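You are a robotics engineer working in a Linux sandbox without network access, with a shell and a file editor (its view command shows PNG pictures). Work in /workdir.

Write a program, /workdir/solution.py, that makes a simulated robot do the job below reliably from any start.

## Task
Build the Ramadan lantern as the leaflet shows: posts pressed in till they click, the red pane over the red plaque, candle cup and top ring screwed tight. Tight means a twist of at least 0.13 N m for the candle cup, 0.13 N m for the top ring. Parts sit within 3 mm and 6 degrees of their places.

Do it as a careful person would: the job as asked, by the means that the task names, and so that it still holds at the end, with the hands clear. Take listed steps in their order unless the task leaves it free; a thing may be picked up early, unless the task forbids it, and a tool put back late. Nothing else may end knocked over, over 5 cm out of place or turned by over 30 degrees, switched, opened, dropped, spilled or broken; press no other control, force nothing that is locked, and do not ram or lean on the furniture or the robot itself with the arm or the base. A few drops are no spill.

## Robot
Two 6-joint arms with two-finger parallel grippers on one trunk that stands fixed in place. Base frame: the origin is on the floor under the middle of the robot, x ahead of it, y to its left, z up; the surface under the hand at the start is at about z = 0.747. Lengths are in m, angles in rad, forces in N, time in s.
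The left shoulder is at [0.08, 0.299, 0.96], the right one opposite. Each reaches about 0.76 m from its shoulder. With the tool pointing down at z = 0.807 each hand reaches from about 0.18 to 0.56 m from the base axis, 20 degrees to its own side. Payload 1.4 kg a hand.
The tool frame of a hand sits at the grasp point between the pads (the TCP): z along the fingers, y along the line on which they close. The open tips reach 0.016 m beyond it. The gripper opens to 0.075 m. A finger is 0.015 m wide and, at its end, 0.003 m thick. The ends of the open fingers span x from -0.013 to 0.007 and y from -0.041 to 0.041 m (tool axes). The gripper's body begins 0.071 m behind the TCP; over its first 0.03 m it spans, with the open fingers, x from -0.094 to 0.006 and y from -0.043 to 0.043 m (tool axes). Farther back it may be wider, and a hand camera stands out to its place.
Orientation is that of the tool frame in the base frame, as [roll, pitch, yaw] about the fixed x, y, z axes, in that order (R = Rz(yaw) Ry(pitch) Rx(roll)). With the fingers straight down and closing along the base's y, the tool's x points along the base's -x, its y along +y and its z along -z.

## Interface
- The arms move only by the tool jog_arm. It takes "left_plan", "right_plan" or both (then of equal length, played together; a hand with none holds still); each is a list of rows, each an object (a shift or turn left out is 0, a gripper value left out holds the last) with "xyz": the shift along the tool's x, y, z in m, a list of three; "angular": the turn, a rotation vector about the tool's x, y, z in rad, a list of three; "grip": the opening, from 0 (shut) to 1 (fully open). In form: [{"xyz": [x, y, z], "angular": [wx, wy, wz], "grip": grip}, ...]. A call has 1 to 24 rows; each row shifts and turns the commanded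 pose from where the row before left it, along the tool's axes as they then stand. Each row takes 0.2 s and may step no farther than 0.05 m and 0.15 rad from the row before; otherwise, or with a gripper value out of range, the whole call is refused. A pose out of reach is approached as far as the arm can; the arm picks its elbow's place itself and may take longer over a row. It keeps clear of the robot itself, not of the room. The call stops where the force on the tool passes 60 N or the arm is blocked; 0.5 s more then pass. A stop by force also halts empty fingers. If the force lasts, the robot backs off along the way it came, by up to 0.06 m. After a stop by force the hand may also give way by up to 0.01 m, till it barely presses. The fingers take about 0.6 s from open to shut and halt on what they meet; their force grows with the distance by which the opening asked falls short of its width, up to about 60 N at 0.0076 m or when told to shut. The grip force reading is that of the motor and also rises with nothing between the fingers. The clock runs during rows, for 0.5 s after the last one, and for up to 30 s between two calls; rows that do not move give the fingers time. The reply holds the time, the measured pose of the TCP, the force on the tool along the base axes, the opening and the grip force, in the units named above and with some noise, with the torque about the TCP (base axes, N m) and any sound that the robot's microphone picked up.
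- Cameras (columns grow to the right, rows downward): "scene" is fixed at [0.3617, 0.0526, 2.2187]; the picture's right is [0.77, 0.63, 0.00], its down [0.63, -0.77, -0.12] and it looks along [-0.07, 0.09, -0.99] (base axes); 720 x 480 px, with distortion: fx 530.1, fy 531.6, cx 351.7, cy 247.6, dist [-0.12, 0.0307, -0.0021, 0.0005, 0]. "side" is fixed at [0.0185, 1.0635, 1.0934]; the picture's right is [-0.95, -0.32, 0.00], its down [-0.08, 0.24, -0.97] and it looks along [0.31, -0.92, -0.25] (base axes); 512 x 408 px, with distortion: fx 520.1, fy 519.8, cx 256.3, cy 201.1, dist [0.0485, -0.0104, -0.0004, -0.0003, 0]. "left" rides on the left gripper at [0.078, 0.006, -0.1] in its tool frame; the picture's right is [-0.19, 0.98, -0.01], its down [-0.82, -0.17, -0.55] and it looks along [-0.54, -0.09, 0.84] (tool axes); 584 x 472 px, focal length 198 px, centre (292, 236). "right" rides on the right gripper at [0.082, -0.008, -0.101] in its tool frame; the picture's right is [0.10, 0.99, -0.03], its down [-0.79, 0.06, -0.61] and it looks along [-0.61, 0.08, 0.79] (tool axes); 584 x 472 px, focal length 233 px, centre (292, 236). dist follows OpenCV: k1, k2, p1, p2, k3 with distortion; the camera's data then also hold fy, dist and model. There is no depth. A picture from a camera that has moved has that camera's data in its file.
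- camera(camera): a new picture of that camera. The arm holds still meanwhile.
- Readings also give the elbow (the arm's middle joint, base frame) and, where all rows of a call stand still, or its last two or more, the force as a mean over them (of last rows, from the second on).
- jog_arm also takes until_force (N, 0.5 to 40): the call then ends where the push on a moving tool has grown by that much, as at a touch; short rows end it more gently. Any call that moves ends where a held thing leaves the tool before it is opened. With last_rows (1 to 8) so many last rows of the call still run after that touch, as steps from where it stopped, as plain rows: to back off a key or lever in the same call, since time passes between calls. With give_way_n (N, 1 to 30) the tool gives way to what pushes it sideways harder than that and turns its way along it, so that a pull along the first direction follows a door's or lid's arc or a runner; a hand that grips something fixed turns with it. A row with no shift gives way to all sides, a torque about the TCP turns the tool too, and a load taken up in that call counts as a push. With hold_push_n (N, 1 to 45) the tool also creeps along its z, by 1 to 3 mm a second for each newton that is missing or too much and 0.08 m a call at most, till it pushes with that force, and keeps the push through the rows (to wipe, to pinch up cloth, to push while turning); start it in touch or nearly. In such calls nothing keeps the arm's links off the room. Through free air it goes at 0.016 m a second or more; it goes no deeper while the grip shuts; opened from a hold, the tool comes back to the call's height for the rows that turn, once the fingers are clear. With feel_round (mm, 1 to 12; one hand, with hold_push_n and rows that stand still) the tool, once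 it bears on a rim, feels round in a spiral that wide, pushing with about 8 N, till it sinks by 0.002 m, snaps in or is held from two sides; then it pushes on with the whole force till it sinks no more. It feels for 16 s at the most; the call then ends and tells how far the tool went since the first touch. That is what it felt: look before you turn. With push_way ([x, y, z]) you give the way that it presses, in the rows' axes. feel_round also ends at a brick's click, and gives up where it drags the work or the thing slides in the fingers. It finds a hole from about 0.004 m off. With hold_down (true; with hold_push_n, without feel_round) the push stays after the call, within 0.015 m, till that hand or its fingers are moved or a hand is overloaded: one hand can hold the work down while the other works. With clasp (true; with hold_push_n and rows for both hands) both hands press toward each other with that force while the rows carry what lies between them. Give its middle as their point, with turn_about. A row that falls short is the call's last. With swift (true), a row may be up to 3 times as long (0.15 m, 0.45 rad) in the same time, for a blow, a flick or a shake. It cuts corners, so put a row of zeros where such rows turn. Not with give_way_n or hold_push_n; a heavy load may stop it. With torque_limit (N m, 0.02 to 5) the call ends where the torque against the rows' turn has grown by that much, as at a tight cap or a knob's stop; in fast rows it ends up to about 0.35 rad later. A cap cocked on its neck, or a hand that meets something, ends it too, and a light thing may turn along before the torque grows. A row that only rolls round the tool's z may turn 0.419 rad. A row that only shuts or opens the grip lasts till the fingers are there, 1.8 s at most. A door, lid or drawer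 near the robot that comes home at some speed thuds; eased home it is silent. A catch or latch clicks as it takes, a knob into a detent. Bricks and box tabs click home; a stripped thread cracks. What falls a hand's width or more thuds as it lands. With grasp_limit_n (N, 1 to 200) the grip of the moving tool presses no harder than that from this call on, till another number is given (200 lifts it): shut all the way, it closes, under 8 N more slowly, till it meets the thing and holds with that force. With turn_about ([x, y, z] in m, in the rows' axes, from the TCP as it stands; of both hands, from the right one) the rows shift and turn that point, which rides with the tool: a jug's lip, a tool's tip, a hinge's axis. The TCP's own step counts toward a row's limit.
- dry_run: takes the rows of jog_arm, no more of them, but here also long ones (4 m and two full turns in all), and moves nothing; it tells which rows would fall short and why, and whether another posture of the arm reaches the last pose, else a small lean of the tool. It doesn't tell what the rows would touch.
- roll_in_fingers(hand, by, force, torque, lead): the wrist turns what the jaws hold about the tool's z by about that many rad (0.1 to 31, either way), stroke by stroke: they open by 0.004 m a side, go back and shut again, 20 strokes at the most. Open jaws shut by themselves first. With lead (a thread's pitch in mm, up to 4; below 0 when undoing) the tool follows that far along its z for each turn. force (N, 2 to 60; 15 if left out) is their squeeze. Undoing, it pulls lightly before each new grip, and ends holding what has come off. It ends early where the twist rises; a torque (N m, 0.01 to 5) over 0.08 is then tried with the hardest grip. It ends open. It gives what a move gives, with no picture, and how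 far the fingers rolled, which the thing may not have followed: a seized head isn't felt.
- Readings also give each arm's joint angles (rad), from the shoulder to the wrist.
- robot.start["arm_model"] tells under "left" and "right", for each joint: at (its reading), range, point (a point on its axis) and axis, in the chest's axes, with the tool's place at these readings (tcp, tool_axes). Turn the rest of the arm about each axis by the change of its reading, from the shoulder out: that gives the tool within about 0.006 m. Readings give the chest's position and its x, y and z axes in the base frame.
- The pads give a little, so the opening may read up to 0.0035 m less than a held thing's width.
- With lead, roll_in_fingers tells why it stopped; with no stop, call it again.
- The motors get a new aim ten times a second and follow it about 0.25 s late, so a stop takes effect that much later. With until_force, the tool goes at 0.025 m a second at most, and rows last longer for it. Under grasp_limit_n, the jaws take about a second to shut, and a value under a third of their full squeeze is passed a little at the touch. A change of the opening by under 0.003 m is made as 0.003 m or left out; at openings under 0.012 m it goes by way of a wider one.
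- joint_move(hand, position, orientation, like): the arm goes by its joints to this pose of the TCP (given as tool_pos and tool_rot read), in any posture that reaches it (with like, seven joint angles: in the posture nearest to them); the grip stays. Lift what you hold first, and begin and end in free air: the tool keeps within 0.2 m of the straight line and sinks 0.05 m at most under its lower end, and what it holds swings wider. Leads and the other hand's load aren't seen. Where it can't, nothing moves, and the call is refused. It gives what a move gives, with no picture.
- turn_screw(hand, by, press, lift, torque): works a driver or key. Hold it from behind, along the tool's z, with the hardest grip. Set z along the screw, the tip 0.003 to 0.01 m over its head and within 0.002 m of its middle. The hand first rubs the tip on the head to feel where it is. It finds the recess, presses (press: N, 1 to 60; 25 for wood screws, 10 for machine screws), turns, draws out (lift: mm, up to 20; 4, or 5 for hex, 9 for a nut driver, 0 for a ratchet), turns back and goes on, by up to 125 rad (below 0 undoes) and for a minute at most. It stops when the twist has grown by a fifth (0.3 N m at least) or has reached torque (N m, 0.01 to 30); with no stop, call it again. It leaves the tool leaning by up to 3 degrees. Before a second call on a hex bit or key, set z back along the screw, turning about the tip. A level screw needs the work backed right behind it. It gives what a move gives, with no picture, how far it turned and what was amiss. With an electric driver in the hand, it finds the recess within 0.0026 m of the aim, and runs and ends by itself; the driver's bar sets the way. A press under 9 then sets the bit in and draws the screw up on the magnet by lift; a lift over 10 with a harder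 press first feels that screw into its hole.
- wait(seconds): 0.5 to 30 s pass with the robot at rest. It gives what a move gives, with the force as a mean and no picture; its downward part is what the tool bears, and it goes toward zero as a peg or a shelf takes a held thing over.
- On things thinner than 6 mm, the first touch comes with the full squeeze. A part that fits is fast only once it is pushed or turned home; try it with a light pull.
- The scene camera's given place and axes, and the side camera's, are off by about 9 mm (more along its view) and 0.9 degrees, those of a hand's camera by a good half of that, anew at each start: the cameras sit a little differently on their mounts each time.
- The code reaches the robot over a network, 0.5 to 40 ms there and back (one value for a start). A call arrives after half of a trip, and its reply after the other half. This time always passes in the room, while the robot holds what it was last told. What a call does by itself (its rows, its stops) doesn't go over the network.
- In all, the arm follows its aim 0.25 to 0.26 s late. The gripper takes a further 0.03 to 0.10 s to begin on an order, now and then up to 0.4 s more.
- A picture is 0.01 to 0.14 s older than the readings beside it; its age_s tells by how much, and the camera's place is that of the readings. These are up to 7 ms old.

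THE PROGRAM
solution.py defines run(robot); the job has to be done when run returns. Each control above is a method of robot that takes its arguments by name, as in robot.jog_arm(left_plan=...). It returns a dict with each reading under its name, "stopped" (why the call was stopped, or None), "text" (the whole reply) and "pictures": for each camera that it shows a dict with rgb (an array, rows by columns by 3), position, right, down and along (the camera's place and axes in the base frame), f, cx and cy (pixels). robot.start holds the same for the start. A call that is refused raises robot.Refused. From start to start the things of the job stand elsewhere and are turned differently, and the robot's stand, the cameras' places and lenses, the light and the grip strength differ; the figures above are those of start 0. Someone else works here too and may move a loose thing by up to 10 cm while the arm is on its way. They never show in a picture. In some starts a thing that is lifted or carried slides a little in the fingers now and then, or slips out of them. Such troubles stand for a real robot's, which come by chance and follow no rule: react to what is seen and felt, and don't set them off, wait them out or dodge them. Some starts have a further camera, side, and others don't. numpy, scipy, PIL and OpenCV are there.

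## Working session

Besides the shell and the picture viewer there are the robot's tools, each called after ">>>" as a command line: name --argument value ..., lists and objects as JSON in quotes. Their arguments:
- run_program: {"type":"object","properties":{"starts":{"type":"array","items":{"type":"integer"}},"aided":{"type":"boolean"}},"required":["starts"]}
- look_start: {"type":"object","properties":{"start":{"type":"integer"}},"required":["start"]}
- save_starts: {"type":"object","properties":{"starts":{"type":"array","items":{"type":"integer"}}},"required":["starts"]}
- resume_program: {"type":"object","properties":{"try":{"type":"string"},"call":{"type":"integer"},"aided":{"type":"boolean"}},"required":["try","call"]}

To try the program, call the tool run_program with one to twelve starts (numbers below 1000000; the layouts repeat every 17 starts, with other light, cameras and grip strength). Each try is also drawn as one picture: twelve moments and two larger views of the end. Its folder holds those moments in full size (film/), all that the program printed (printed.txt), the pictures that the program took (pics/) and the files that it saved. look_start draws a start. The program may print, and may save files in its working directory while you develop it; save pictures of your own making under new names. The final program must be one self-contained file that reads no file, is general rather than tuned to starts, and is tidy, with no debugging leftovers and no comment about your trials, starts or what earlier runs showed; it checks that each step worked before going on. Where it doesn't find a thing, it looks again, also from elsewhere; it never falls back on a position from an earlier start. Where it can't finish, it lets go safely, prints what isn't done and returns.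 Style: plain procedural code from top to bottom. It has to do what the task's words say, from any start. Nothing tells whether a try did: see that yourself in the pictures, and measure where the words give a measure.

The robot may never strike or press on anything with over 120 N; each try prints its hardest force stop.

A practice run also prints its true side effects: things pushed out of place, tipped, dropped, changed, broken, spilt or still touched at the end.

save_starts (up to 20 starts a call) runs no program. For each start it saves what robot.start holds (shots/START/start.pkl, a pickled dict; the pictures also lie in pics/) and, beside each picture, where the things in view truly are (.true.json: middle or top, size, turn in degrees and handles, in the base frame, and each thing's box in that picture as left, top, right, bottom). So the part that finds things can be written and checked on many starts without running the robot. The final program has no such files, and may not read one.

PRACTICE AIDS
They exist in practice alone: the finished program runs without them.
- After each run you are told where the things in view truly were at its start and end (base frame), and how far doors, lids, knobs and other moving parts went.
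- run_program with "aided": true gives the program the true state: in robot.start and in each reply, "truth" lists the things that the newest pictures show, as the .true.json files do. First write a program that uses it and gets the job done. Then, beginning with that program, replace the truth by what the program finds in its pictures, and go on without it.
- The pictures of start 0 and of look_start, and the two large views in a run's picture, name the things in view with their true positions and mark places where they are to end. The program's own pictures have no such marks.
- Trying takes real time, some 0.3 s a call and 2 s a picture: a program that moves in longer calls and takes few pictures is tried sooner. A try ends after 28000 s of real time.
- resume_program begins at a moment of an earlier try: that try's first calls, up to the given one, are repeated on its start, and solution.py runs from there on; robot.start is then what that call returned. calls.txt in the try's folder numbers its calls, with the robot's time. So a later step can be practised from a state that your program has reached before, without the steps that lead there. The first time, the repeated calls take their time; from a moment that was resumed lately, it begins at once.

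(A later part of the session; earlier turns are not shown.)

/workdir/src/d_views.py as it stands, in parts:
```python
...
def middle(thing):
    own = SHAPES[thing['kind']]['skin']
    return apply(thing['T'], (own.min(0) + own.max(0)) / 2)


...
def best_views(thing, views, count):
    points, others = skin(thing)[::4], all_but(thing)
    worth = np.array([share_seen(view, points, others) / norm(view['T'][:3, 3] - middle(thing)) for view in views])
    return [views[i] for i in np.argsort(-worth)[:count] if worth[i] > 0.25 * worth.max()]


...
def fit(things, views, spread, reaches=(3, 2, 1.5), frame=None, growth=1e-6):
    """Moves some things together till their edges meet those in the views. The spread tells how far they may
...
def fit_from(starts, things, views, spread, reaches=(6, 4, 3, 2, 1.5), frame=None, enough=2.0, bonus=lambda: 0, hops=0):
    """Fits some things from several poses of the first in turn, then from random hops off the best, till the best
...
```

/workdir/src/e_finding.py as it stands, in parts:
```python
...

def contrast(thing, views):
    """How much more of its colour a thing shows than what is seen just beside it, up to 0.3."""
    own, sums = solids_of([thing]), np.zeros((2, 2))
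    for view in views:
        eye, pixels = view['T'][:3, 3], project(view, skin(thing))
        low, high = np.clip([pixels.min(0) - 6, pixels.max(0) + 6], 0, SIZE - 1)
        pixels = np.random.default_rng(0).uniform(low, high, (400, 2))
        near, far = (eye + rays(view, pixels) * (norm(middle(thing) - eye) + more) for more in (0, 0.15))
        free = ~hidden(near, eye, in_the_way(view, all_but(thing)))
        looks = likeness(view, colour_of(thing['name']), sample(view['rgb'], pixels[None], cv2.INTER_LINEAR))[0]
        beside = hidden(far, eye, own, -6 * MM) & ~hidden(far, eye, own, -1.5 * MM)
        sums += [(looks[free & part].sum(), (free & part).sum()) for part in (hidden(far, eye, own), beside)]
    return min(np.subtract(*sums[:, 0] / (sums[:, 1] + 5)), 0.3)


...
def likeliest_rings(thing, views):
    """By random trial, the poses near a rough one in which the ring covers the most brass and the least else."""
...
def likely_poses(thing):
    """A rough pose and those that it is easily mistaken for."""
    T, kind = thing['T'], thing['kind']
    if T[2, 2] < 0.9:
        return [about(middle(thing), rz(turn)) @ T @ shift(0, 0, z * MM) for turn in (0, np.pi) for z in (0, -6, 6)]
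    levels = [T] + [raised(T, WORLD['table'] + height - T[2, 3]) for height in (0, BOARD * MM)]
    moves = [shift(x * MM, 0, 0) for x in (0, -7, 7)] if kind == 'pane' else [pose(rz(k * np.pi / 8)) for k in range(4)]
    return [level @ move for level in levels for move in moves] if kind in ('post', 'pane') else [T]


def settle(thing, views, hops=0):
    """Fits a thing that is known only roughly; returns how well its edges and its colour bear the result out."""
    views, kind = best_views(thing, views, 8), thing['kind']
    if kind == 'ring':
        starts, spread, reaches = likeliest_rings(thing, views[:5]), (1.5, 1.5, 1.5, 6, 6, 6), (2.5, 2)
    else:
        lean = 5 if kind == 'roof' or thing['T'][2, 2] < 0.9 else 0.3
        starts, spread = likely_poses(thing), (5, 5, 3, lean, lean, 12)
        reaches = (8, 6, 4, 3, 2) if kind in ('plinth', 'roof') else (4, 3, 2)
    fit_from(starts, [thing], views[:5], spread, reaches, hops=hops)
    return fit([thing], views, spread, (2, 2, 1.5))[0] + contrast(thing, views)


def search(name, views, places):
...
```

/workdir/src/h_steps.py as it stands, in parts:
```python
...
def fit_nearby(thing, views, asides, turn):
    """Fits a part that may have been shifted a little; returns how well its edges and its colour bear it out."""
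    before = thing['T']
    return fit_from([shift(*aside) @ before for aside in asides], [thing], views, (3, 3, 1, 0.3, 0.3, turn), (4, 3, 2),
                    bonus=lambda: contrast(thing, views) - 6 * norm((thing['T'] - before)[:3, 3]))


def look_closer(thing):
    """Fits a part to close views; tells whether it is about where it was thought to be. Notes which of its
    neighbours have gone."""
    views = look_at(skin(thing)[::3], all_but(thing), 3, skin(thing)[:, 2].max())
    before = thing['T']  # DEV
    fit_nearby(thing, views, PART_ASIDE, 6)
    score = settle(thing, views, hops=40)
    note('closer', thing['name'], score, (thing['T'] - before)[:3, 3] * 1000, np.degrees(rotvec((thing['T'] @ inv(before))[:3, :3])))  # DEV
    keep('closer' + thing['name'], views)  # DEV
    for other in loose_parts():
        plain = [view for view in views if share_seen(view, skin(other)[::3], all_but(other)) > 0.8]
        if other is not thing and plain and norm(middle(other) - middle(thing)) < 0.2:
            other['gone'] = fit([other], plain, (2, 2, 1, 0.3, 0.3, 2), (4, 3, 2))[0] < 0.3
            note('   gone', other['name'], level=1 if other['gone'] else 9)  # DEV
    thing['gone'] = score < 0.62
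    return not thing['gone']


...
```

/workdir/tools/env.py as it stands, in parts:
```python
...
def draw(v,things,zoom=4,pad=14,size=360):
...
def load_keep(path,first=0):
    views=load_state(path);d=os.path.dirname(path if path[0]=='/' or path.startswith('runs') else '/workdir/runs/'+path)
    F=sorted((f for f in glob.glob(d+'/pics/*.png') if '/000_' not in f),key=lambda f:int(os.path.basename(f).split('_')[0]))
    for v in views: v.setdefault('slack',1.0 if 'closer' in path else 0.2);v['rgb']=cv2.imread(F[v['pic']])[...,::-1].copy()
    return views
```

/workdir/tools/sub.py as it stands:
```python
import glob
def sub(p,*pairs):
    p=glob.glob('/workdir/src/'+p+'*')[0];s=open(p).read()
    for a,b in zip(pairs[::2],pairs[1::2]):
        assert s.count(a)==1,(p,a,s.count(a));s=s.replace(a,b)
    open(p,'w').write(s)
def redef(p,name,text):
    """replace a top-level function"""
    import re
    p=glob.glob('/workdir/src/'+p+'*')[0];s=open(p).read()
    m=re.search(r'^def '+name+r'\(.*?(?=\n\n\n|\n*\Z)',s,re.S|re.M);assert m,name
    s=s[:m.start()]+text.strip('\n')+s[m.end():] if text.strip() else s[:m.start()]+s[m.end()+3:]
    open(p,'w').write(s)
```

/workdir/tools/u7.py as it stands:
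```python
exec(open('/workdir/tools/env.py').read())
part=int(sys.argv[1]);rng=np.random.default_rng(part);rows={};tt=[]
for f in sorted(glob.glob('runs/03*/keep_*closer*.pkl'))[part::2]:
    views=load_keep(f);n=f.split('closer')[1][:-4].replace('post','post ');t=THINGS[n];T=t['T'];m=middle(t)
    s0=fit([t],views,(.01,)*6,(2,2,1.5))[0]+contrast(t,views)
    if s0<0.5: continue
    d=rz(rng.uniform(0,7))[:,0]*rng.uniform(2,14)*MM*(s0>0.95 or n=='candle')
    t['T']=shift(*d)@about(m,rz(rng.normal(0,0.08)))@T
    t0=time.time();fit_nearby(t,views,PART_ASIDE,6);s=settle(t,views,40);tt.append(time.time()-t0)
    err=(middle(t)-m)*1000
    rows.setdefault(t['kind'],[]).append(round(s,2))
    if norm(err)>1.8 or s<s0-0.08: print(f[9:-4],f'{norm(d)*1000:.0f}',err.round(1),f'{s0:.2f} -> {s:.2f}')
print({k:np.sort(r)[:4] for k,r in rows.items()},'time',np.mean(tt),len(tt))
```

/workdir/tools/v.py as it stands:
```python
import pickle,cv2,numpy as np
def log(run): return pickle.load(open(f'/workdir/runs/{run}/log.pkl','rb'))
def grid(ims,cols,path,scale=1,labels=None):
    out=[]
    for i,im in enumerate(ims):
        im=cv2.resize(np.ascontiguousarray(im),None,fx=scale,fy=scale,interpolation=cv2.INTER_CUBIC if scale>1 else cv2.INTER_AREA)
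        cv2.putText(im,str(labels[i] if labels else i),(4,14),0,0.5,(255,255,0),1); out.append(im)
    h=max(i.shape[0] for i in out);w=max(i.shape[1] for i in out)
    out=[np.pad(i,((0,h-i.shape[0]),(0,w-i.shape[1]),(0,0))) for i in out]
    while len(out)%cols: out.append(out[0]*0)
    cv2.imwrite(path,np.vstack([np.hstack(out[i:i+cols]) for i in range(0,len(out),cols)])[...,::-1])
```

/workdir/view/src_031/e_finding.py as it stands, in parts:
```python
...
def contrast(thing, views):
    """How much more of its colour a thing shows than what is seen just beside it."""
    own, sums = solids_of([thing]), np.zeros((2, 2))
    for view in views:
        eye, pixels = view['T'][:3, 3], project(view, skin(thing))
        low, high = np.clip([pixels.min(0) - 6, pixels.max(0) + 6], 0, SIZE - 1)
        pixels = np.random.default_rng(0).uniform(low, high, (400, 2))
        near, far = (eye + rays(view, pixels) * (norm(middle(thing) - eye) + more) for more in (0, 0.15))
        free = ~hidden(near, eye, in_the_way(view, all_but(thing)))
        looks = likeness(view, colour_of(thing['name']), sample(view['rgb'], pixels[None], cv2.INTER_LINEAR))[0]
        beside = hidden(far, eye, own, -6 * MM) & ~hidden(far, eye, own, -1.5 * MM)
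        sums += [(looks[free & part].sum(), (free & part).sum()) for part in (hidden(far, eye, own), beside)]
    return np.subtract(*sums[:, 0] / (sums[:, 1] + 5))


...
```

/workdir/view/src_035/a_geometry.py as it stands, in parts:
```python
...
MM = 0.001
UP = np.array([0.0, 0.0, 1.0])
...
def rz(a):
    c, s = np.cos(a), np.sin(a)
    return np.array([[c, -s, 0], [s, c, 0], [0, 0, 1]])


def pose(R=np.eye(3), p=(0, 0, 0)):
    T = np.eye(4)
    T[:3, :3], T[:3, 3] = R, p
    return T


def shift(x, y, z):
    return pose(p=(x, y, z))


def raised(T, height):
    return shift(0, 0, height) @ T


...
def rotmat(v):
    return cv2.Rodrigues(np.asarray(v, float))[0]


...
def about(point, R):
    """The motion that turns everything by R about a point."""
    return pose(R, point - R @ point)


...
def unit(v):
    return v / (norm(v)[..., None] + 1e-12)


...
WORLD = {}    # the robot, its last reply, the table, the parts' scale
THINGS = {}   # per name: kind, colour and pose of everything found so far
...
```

View /workdir/view/a.png

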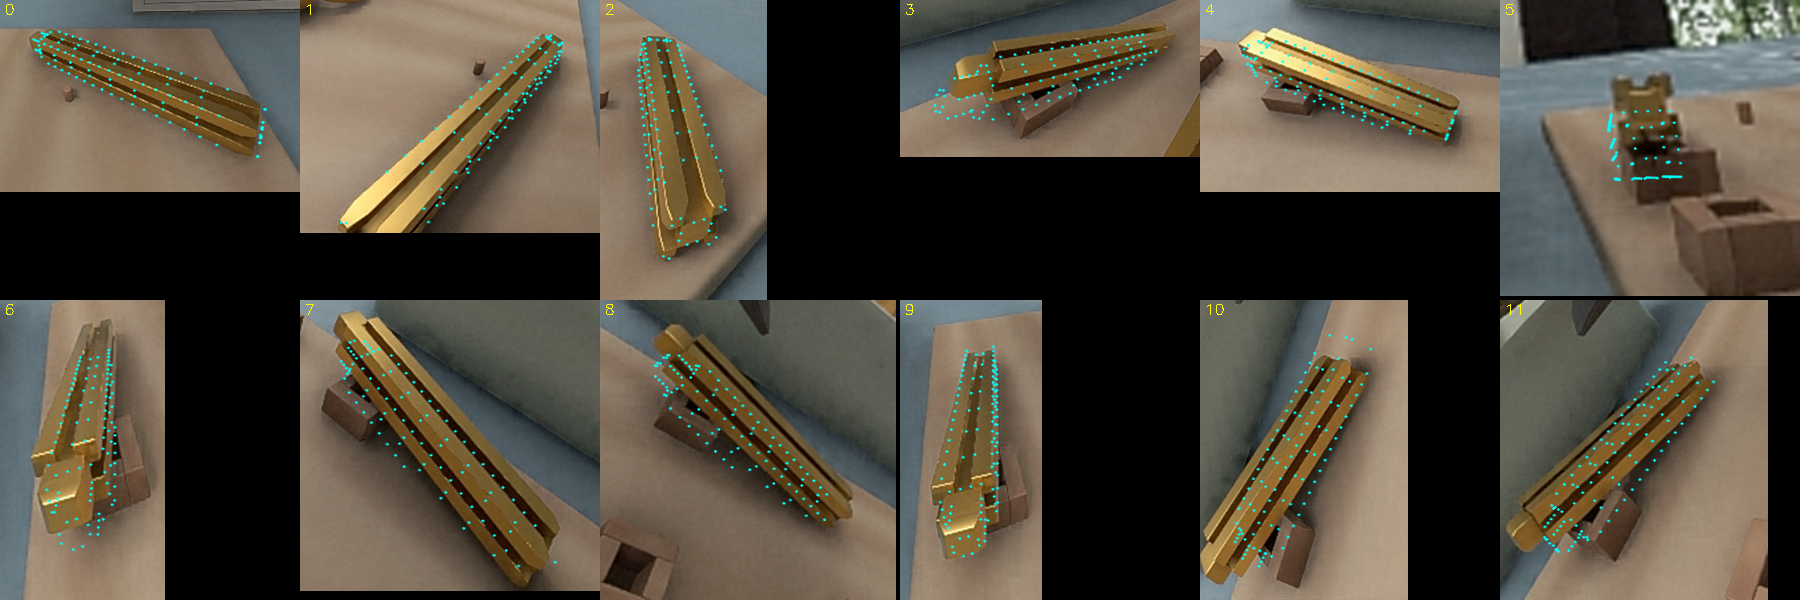

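```bash
cd /workdir; cat > /tmp/e7.py <<'EOF'
import sys; sys.path.insert(0,'/workdir/tools')
from sub import *
redef('e_','settle','''
def settle(thing, views, hops=0):
    """Fits a thing that is known only roughly; returns how well its edges and its colour bear the result out."""
    views, kind, spread, reaches = best_views(thing, views, 8), thing['kind'], (5, 5, 3, 0.3, 0.3, 12), (4, 3, 2)
    if kind == 'ring':
        spread, reaches = (1.5, 1.5, 1.5, 6, 6, 6), (2.5, 2)
    elif kind == 'roof' or thing['T'][2, 2] < 0.9:
        spread, hops = (6, 6, 6, 6, 6, 10), 3 * hops
    starts = likeliest_rings(thing, views[:5]) if kind == 'ring' else likely_poses(thing)
    fit_from(starts, [thing], views[:5], spread, (8, 6, 4, 3, 2) if kind in ('plinth', 'roof') else reaches, hops=hops,
             bonus=lambda: contrast(thing, views, 1) / 2 if hops and kind != 'candle' else 0)
    return fit([thing], views, spread, (2, 2, 1.5))[0] + contrast(thing, views)
''')
sub('e_','def contrast(thing, views):','def contrast(thing, views, most=0.3):',' just beside it, up to 0.3."""',' just beside it."""',"+ 5)), 0.3)","+ 5)), most)",
'''        return [about(middle(thing), rz(turn)) @ T @ shift(0, 0, z * MM) for turn in (0, np.pi) for z in (0, -6, 6)]
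''','''        return [raised(about(middle(thing), rotmat(turn * T[:3, 1])) @ T @ shift(0, 0, along * MM), height * MM)
                for turn, along, height in product((0, np.pi), (0, -6, 6), (0, 8))]
''')
sub('h_',"    score = settle(thing, views, hops=40)\n","    for _ in range(2):\n        score = settle(thing, views, hops=20)\n")
EOF
python3 /tmp/e7.py; sed -i 's/s=settle(t,views,40)/settle(t,views,20);s=settle(t,views,20)/' tools/u7.py
cat > /tmp/q2.py <<'EOF'
exec(open('/workdir/tools/env.py').read())
ims=[]
for f in ['0452_closerpost3','0525_closerpost2','0579_closerpost2','0613_closerpost2']:
    views=load_keep(f'035_start43/keep_{f}.pkl');t=THINGS['post '+f[-1]];t0=time.time()
    print(fit_nearby(t,views,PART_ASIDE,6),settle(t,views,20),settle(t,views,20),middle(t)*1000,t['T'][:3,2],time.time()-t0)
    ims+=[draw(v,[t],size=300,pad=30) for v in views]
grid(ims,6,'view/a.png')
EOF
python3 /tmp/q2.py & timeout 560 python3 tools/u7.py 0; wait
```

```text
1.0665811955016964 1.069011293596003 1.069599688858269 [304.62 609.37 766.87] [ 0.23 -0.97 -0.  ] 8.844037055969238
0.8342837540743835 1.0648365012744163 1.0459730235777553 [126.51 669.68 776.03] [ 0.83  0.54 -0.18] 9.908436298370361
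0.8609921845388662 1.12229130814029 1.1072275512369 [136.47 675.95 774.91] [-0.83 -0.54  0.17] 9.516420841217041
0.7426995045258724 0.9906423240346507 1.1101228172862982 [124.96 672.45 777.53] [ 0.84  0.52 -0.16] 8.816153287887573
start39/keep_0417_closerpost4 2 [-1.6  0.8  0.8] 0.99 -> 1.11
start39/keep_0521_closerpost2 0 [-1.2 -2.   1. ] 0.86 -> 1.12
start43/keep_0413_closerpost3 0 [-0.6  2.8 -0.5] 0.94 -> 1.10
start43/keep_0579_closerpost2 0 [-3.2 -5.5 15.3] 0.81 -> 1.14
start43/keep_0613_closerpost2 0 [-0.2 -2.4  2.4] 0.76 -> 0.80
start46/keep_0635_closerpost1 0 [-4.6  0.8  1.9] 0.88 -> 1.12
start46/keep_0789_closerblue 7 [-1.3 -2.9  1. ] 0.98 -> 0.98
start54/keep_0515_closerpost4 0 [ 6.2  0.3 -0.9] 0.87 -> 1.17
{'cup': array([1.03, 1.04, 1.05, 1.06]), 'post': array([0.8 , 0.98, 1.05, 1.06]), 'pane': array([0.98, 0.98, 1.03, 1.05]), 'roof': array([0.96, 0.98, 1.  , 1.02]), 'ring': array([0.92, 0.92, 1.03, 1.05]), 'candle': array([0.81, 0.85, 0.92, 0.95])} time 4.725586351226358 68
```

```bash
cd /workdir; cat > /tmp/q2.py <<'EOF'
exec(open('/workdir/tools/env.py').read())
ims=[];S={}
for f,m,d in [('0452_closerpost3',[304.62,609.37,766.87],[0.23,-0.97,0]),('0525_closerpost2',[126.51,669.68,776.03],[0.83,0.54,-0.18]),('0579_closerpost2',[126.51,669.68,776.03],[0.83,0.54,-0.17]),('0613_closerpost2',[124.96,672.45,777.53],[0.84,0.52,-0.16])]:
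    views=load_keep(f'035_start43/keep_{f}.pkl');t=THINGS['post '+f[-1]];t0=time.time()
    z=unit(np.array(d));x=unit(np.cross(UP,z));T=pose(np.column_stack([x,np.cross(z,x),z]),np.array(m)*MM)@shift(0,0,-60.5*WORLD['mm'])
    t['T']=T;fit([t],views,(2,2,2,3,3,3));T=t['T'];m=middle(t)
    for turn in (0,np.pi):
        row=[]
        for a in range(-12,13,3):
            t['T']=about(m,rotmat(turn*T[:3,1]))@T@shift(0,0,a*MM)
            row.append((fit([t],views,(2,2,2,3,3,3))[0],contrast(t,views,1),t['T']))
        print(f,turn>0,np.array([r[0] for r in row]),np.array([r[1] for r in row]))
        t['T']=max(row,key=lambda r:r[0])[2]
        if '0579' in f: ims+=[draw(v,[t],size=480,pad=10) for v in views]
grid(ims,3,'view/a.png')
EOF
python3 /tmp/q2.py
```

```text
0452_closerpost3 False [0.69 0.72 0.7  0.75 0.77 0.74 0.72 0.71 0.7 ] [0.59 0.58 0.58 0.58 0.63 0.6  0.57 0.57 0.54]
0452_closerpost3 True [0.75 0.71 0.69 0.73 0.74 0.71 0.71 0.68 0.65] [0.53 0.55 0.57 0.57 0.55 0.53 0.52 0.52 0.5 ]
0525_closerpost2 False [0.69 0.7  0.72 0.72 0.75 0.7  0.7  0.71 0.68] [0.38 0.42 0.44 0.46 0.5  0.49 0.49 0.47 0.46]
0525_closerpost2 True [0.75 0.72 0.76 0.72 0.79 0.76 0.72 0.69 0.68] [0.48 0.48 0.48 0.45 0.43 0.42 0.39 0.36 0.33]
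0579_closerpost2 False [0.7  0.74 0.75 0.81 0.82 0.78 0.77 0.77 0.75] [0.43 0.46 0.52 0.54 0.55 0.54 0.5  0.45 0.4 ]
0579_closerpost2 True [0.82 0.81 0.76 0.75 0.77 0.78 0.74 0.69 0.69] [0.52 0.52 0.54 0.54 0.52 0.49 0.48 0.46 0.44]
0613_closerpost2 False [0.68 0.69 0.69 0.76 0.81 0.71 0.73 0.68 0.71] [0.5  0.53 0.57 0.59 0.6  0.58 0.57 0.53 0.53]
0613_closerpost2 True [0.8  0.77 0.72 0.74 0.78 0.75 0.69 0.68 0.67] [0.53 0.53 0.55 0.59 0.58 0.56 0.49 0.47 0.45]
```

View /workdir/view/a.png

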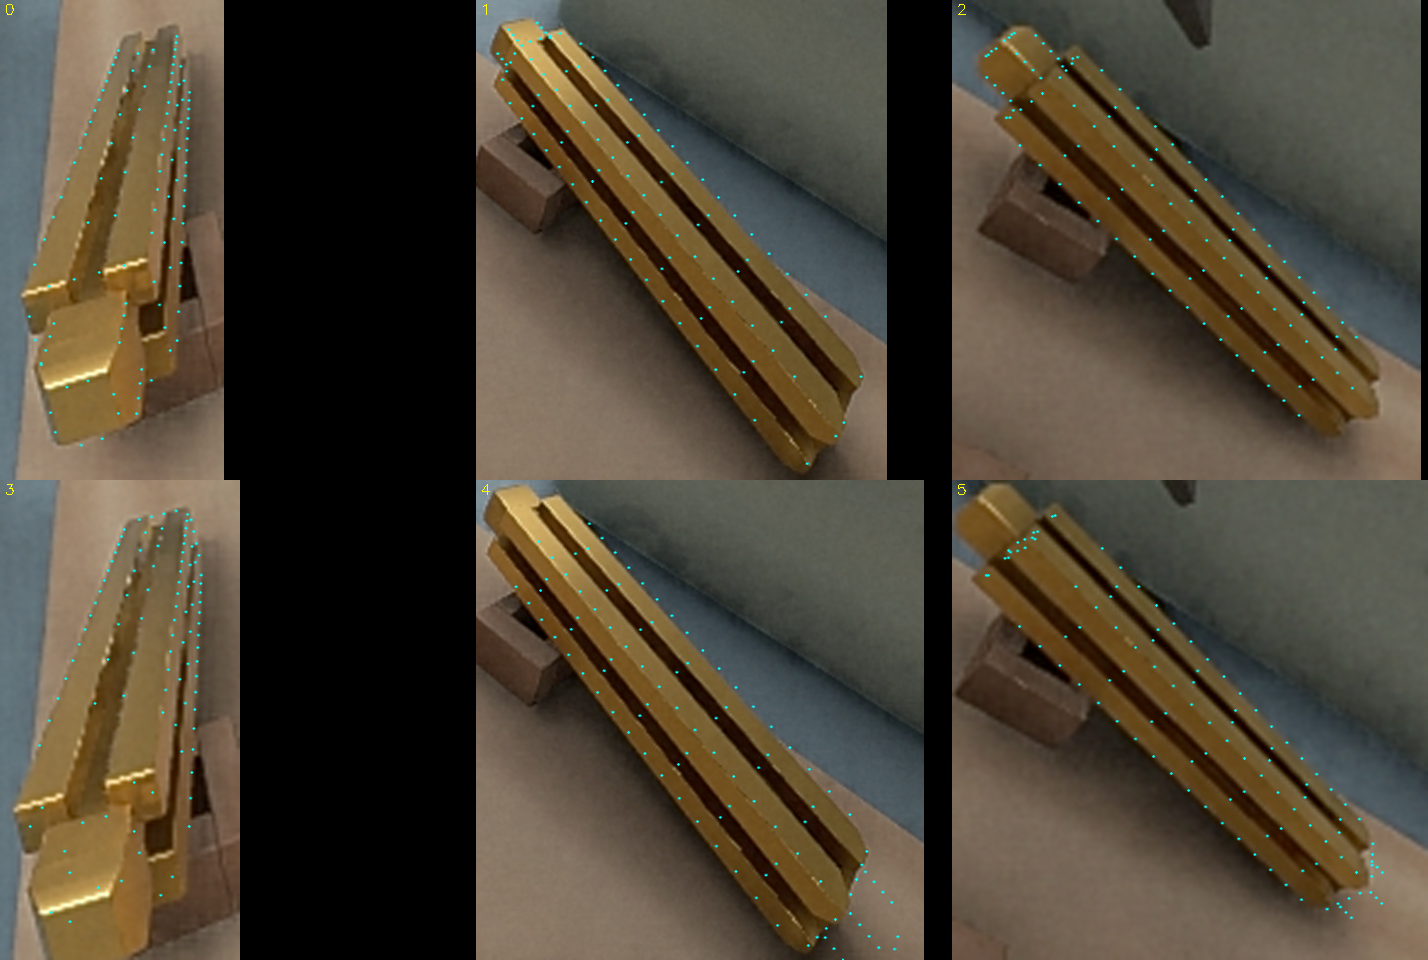

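```bash
cd /workdir && wc -l src/*.py && ls tools dev runs | tail -80 && cat tools/t3.py
```

```text
   182 src/a_geometry.py
   185 src/b_shapes.py
   121 src/c_calibration.py
   165 src/d_views.py
   385 src/e_finding.py
   343 src/f_planning.py
   206 src/g_motion.py
   564 src/h_steps.py
  2151 total
015_start10
015_start11
015_start12
015_start13
015_start14
015_start15
015_start16
015_start9
017_start17
018_start17
019_start17
020_start17
021_start17
022_start17
023_start17
024_start17
025_start17
026_start17
027_start17
028_start18
028_start19
028_start22
028_start34
029_start19
029_start34
030_start21
030_start25
031_start35
031_start37
031_start40
031_start41
032_start21
033_start21
034_start21
035_start39
035_start42
035_start43
035_start46
035_start49
035_start54

tools:
__pycache__
ba.py
cal2.py
cal3.py
det.py
dummy.py
env.py
kin.py
lg.py
mk.py
mont.py
old.py
plan.py
prof.py
rect.py
show.py
sl.py
sub.py
summ.py
t1.py
t10.py
t2.py
t3.py
t4.py
t5.py
t6.py
t7.py
t8.py
t9.py
truth.py
u1.py
u2.py
u3.py
u4.py
u5.py
u6.py
u7.py
v.py
exec(open('/workdir/tools/env.py').read())
VERB[0]=0
def d(o): return f"{o['hand'][0]}{np.degrees(np.arctan2(-o['at'][2,0],-o['at'][2,2])):.0f}"+(f"@{apply(o['at'],PAD*UP)[2]/WORLD['mm']:.0f}" if abs(apply(o['at'],PAD*UP)[2]/WORLD['mm']-GRIPS[thing['kind']][0][0])>4 else '')+(f"s{np.degrees(norm(rotvec((o['at']@o['hold'])[:3,:3]))):.0f}" if norm(rotvec((o['at']@o['hold'])[:3,:3]))>0.01 else '')
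for s in map(int,sys.argv[1:]):
    views,th,P=load_stage(s,'d');mm=WORLD['mm'];WORLD['panes']=read_leaflet(views);pl=THINGS['plinth'];WORLD['built']=[pl]
    out=[];t=time.time()
    for n in ['cup','candle','post 1','post 2','post 3','post 4',*WORLD['panes'],'roof','ring']:
        if n=='candle':
            out.append('cupstroke %.1f'%max(stroke_option(h,pl['T'][:3,3]+0.043*UP,obstacles(all_but(THINGS['cup'])))[0] for h in HANDS))
            t0=time.time();T=building_spot();out.append(f"[{time.time()-t0:.0f}s move {norm((T-pl['T'])[:3,3])*1000:.0f} r {[round(1000*norm((T[:3,3]-foot(h))[:2])) for h in HANDS]}]");pl['T']=T;THINGS['cup']['T']=T@seat_of('cup')
        thing=THINGS[n];seats=[pl['T']@x for x in seats_for(n)];po=pick_options(thing);room=obstacles(all_but(thing))
        c,o=transfer(thing['kind'],po,seats,room)
        if not o or c>0.7: out.append(f"{n[:2]} "+(f"{c:.1f}{d(o)}"+(f" gap{1000*clearance(o['hand'],joints_for(o['hand'],thing['T']@o['at']),o['opening'],room):.1f} y{(thing['T']@o['at'])[2,1]:.2f}" if c>3 else '') if o else f'NONE({len(po)})'))
        for k in range(3):
            if not o or place_option(thing['kind'],o['hand'],o['hold'],seats,room)[0]<HAND_OVER: break
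            thing.update(hold=o['hold'],width=o['width']);t0=time.time()
            if n=='ring':
                c,thing['T']=resting_option(thing,o['hand'],seats)
                if c<np.inf: thing['T']=thing['T']@thing['hold'];c2,o=transfer('ring',pick_options(thing),seats,room)
                out.append(f"lay {c:.1f} {d(o)} up{thing['T'][2,2] if c<np.inf else 0:.1f} ({time.time()-t0:.0f}s)");break
            m=hand_over_option(thing,o['hand'],seats);o=m and m[0]
            out.append(f"->{d(o) if o else 'FAIL'}({time.time()-t0:.0f}s)")
        thing['T']=seat=seats[0];WORLD['built'].append(thing)
    out.append('stroke %.1f'%max(stroke_option(h,seat[:3,3]+0.03*UP,obstacles(all_but(thing)))[0] for h in HANDS))
    print(s,round(time.time()-t),' '.join(out),flush=True)
```

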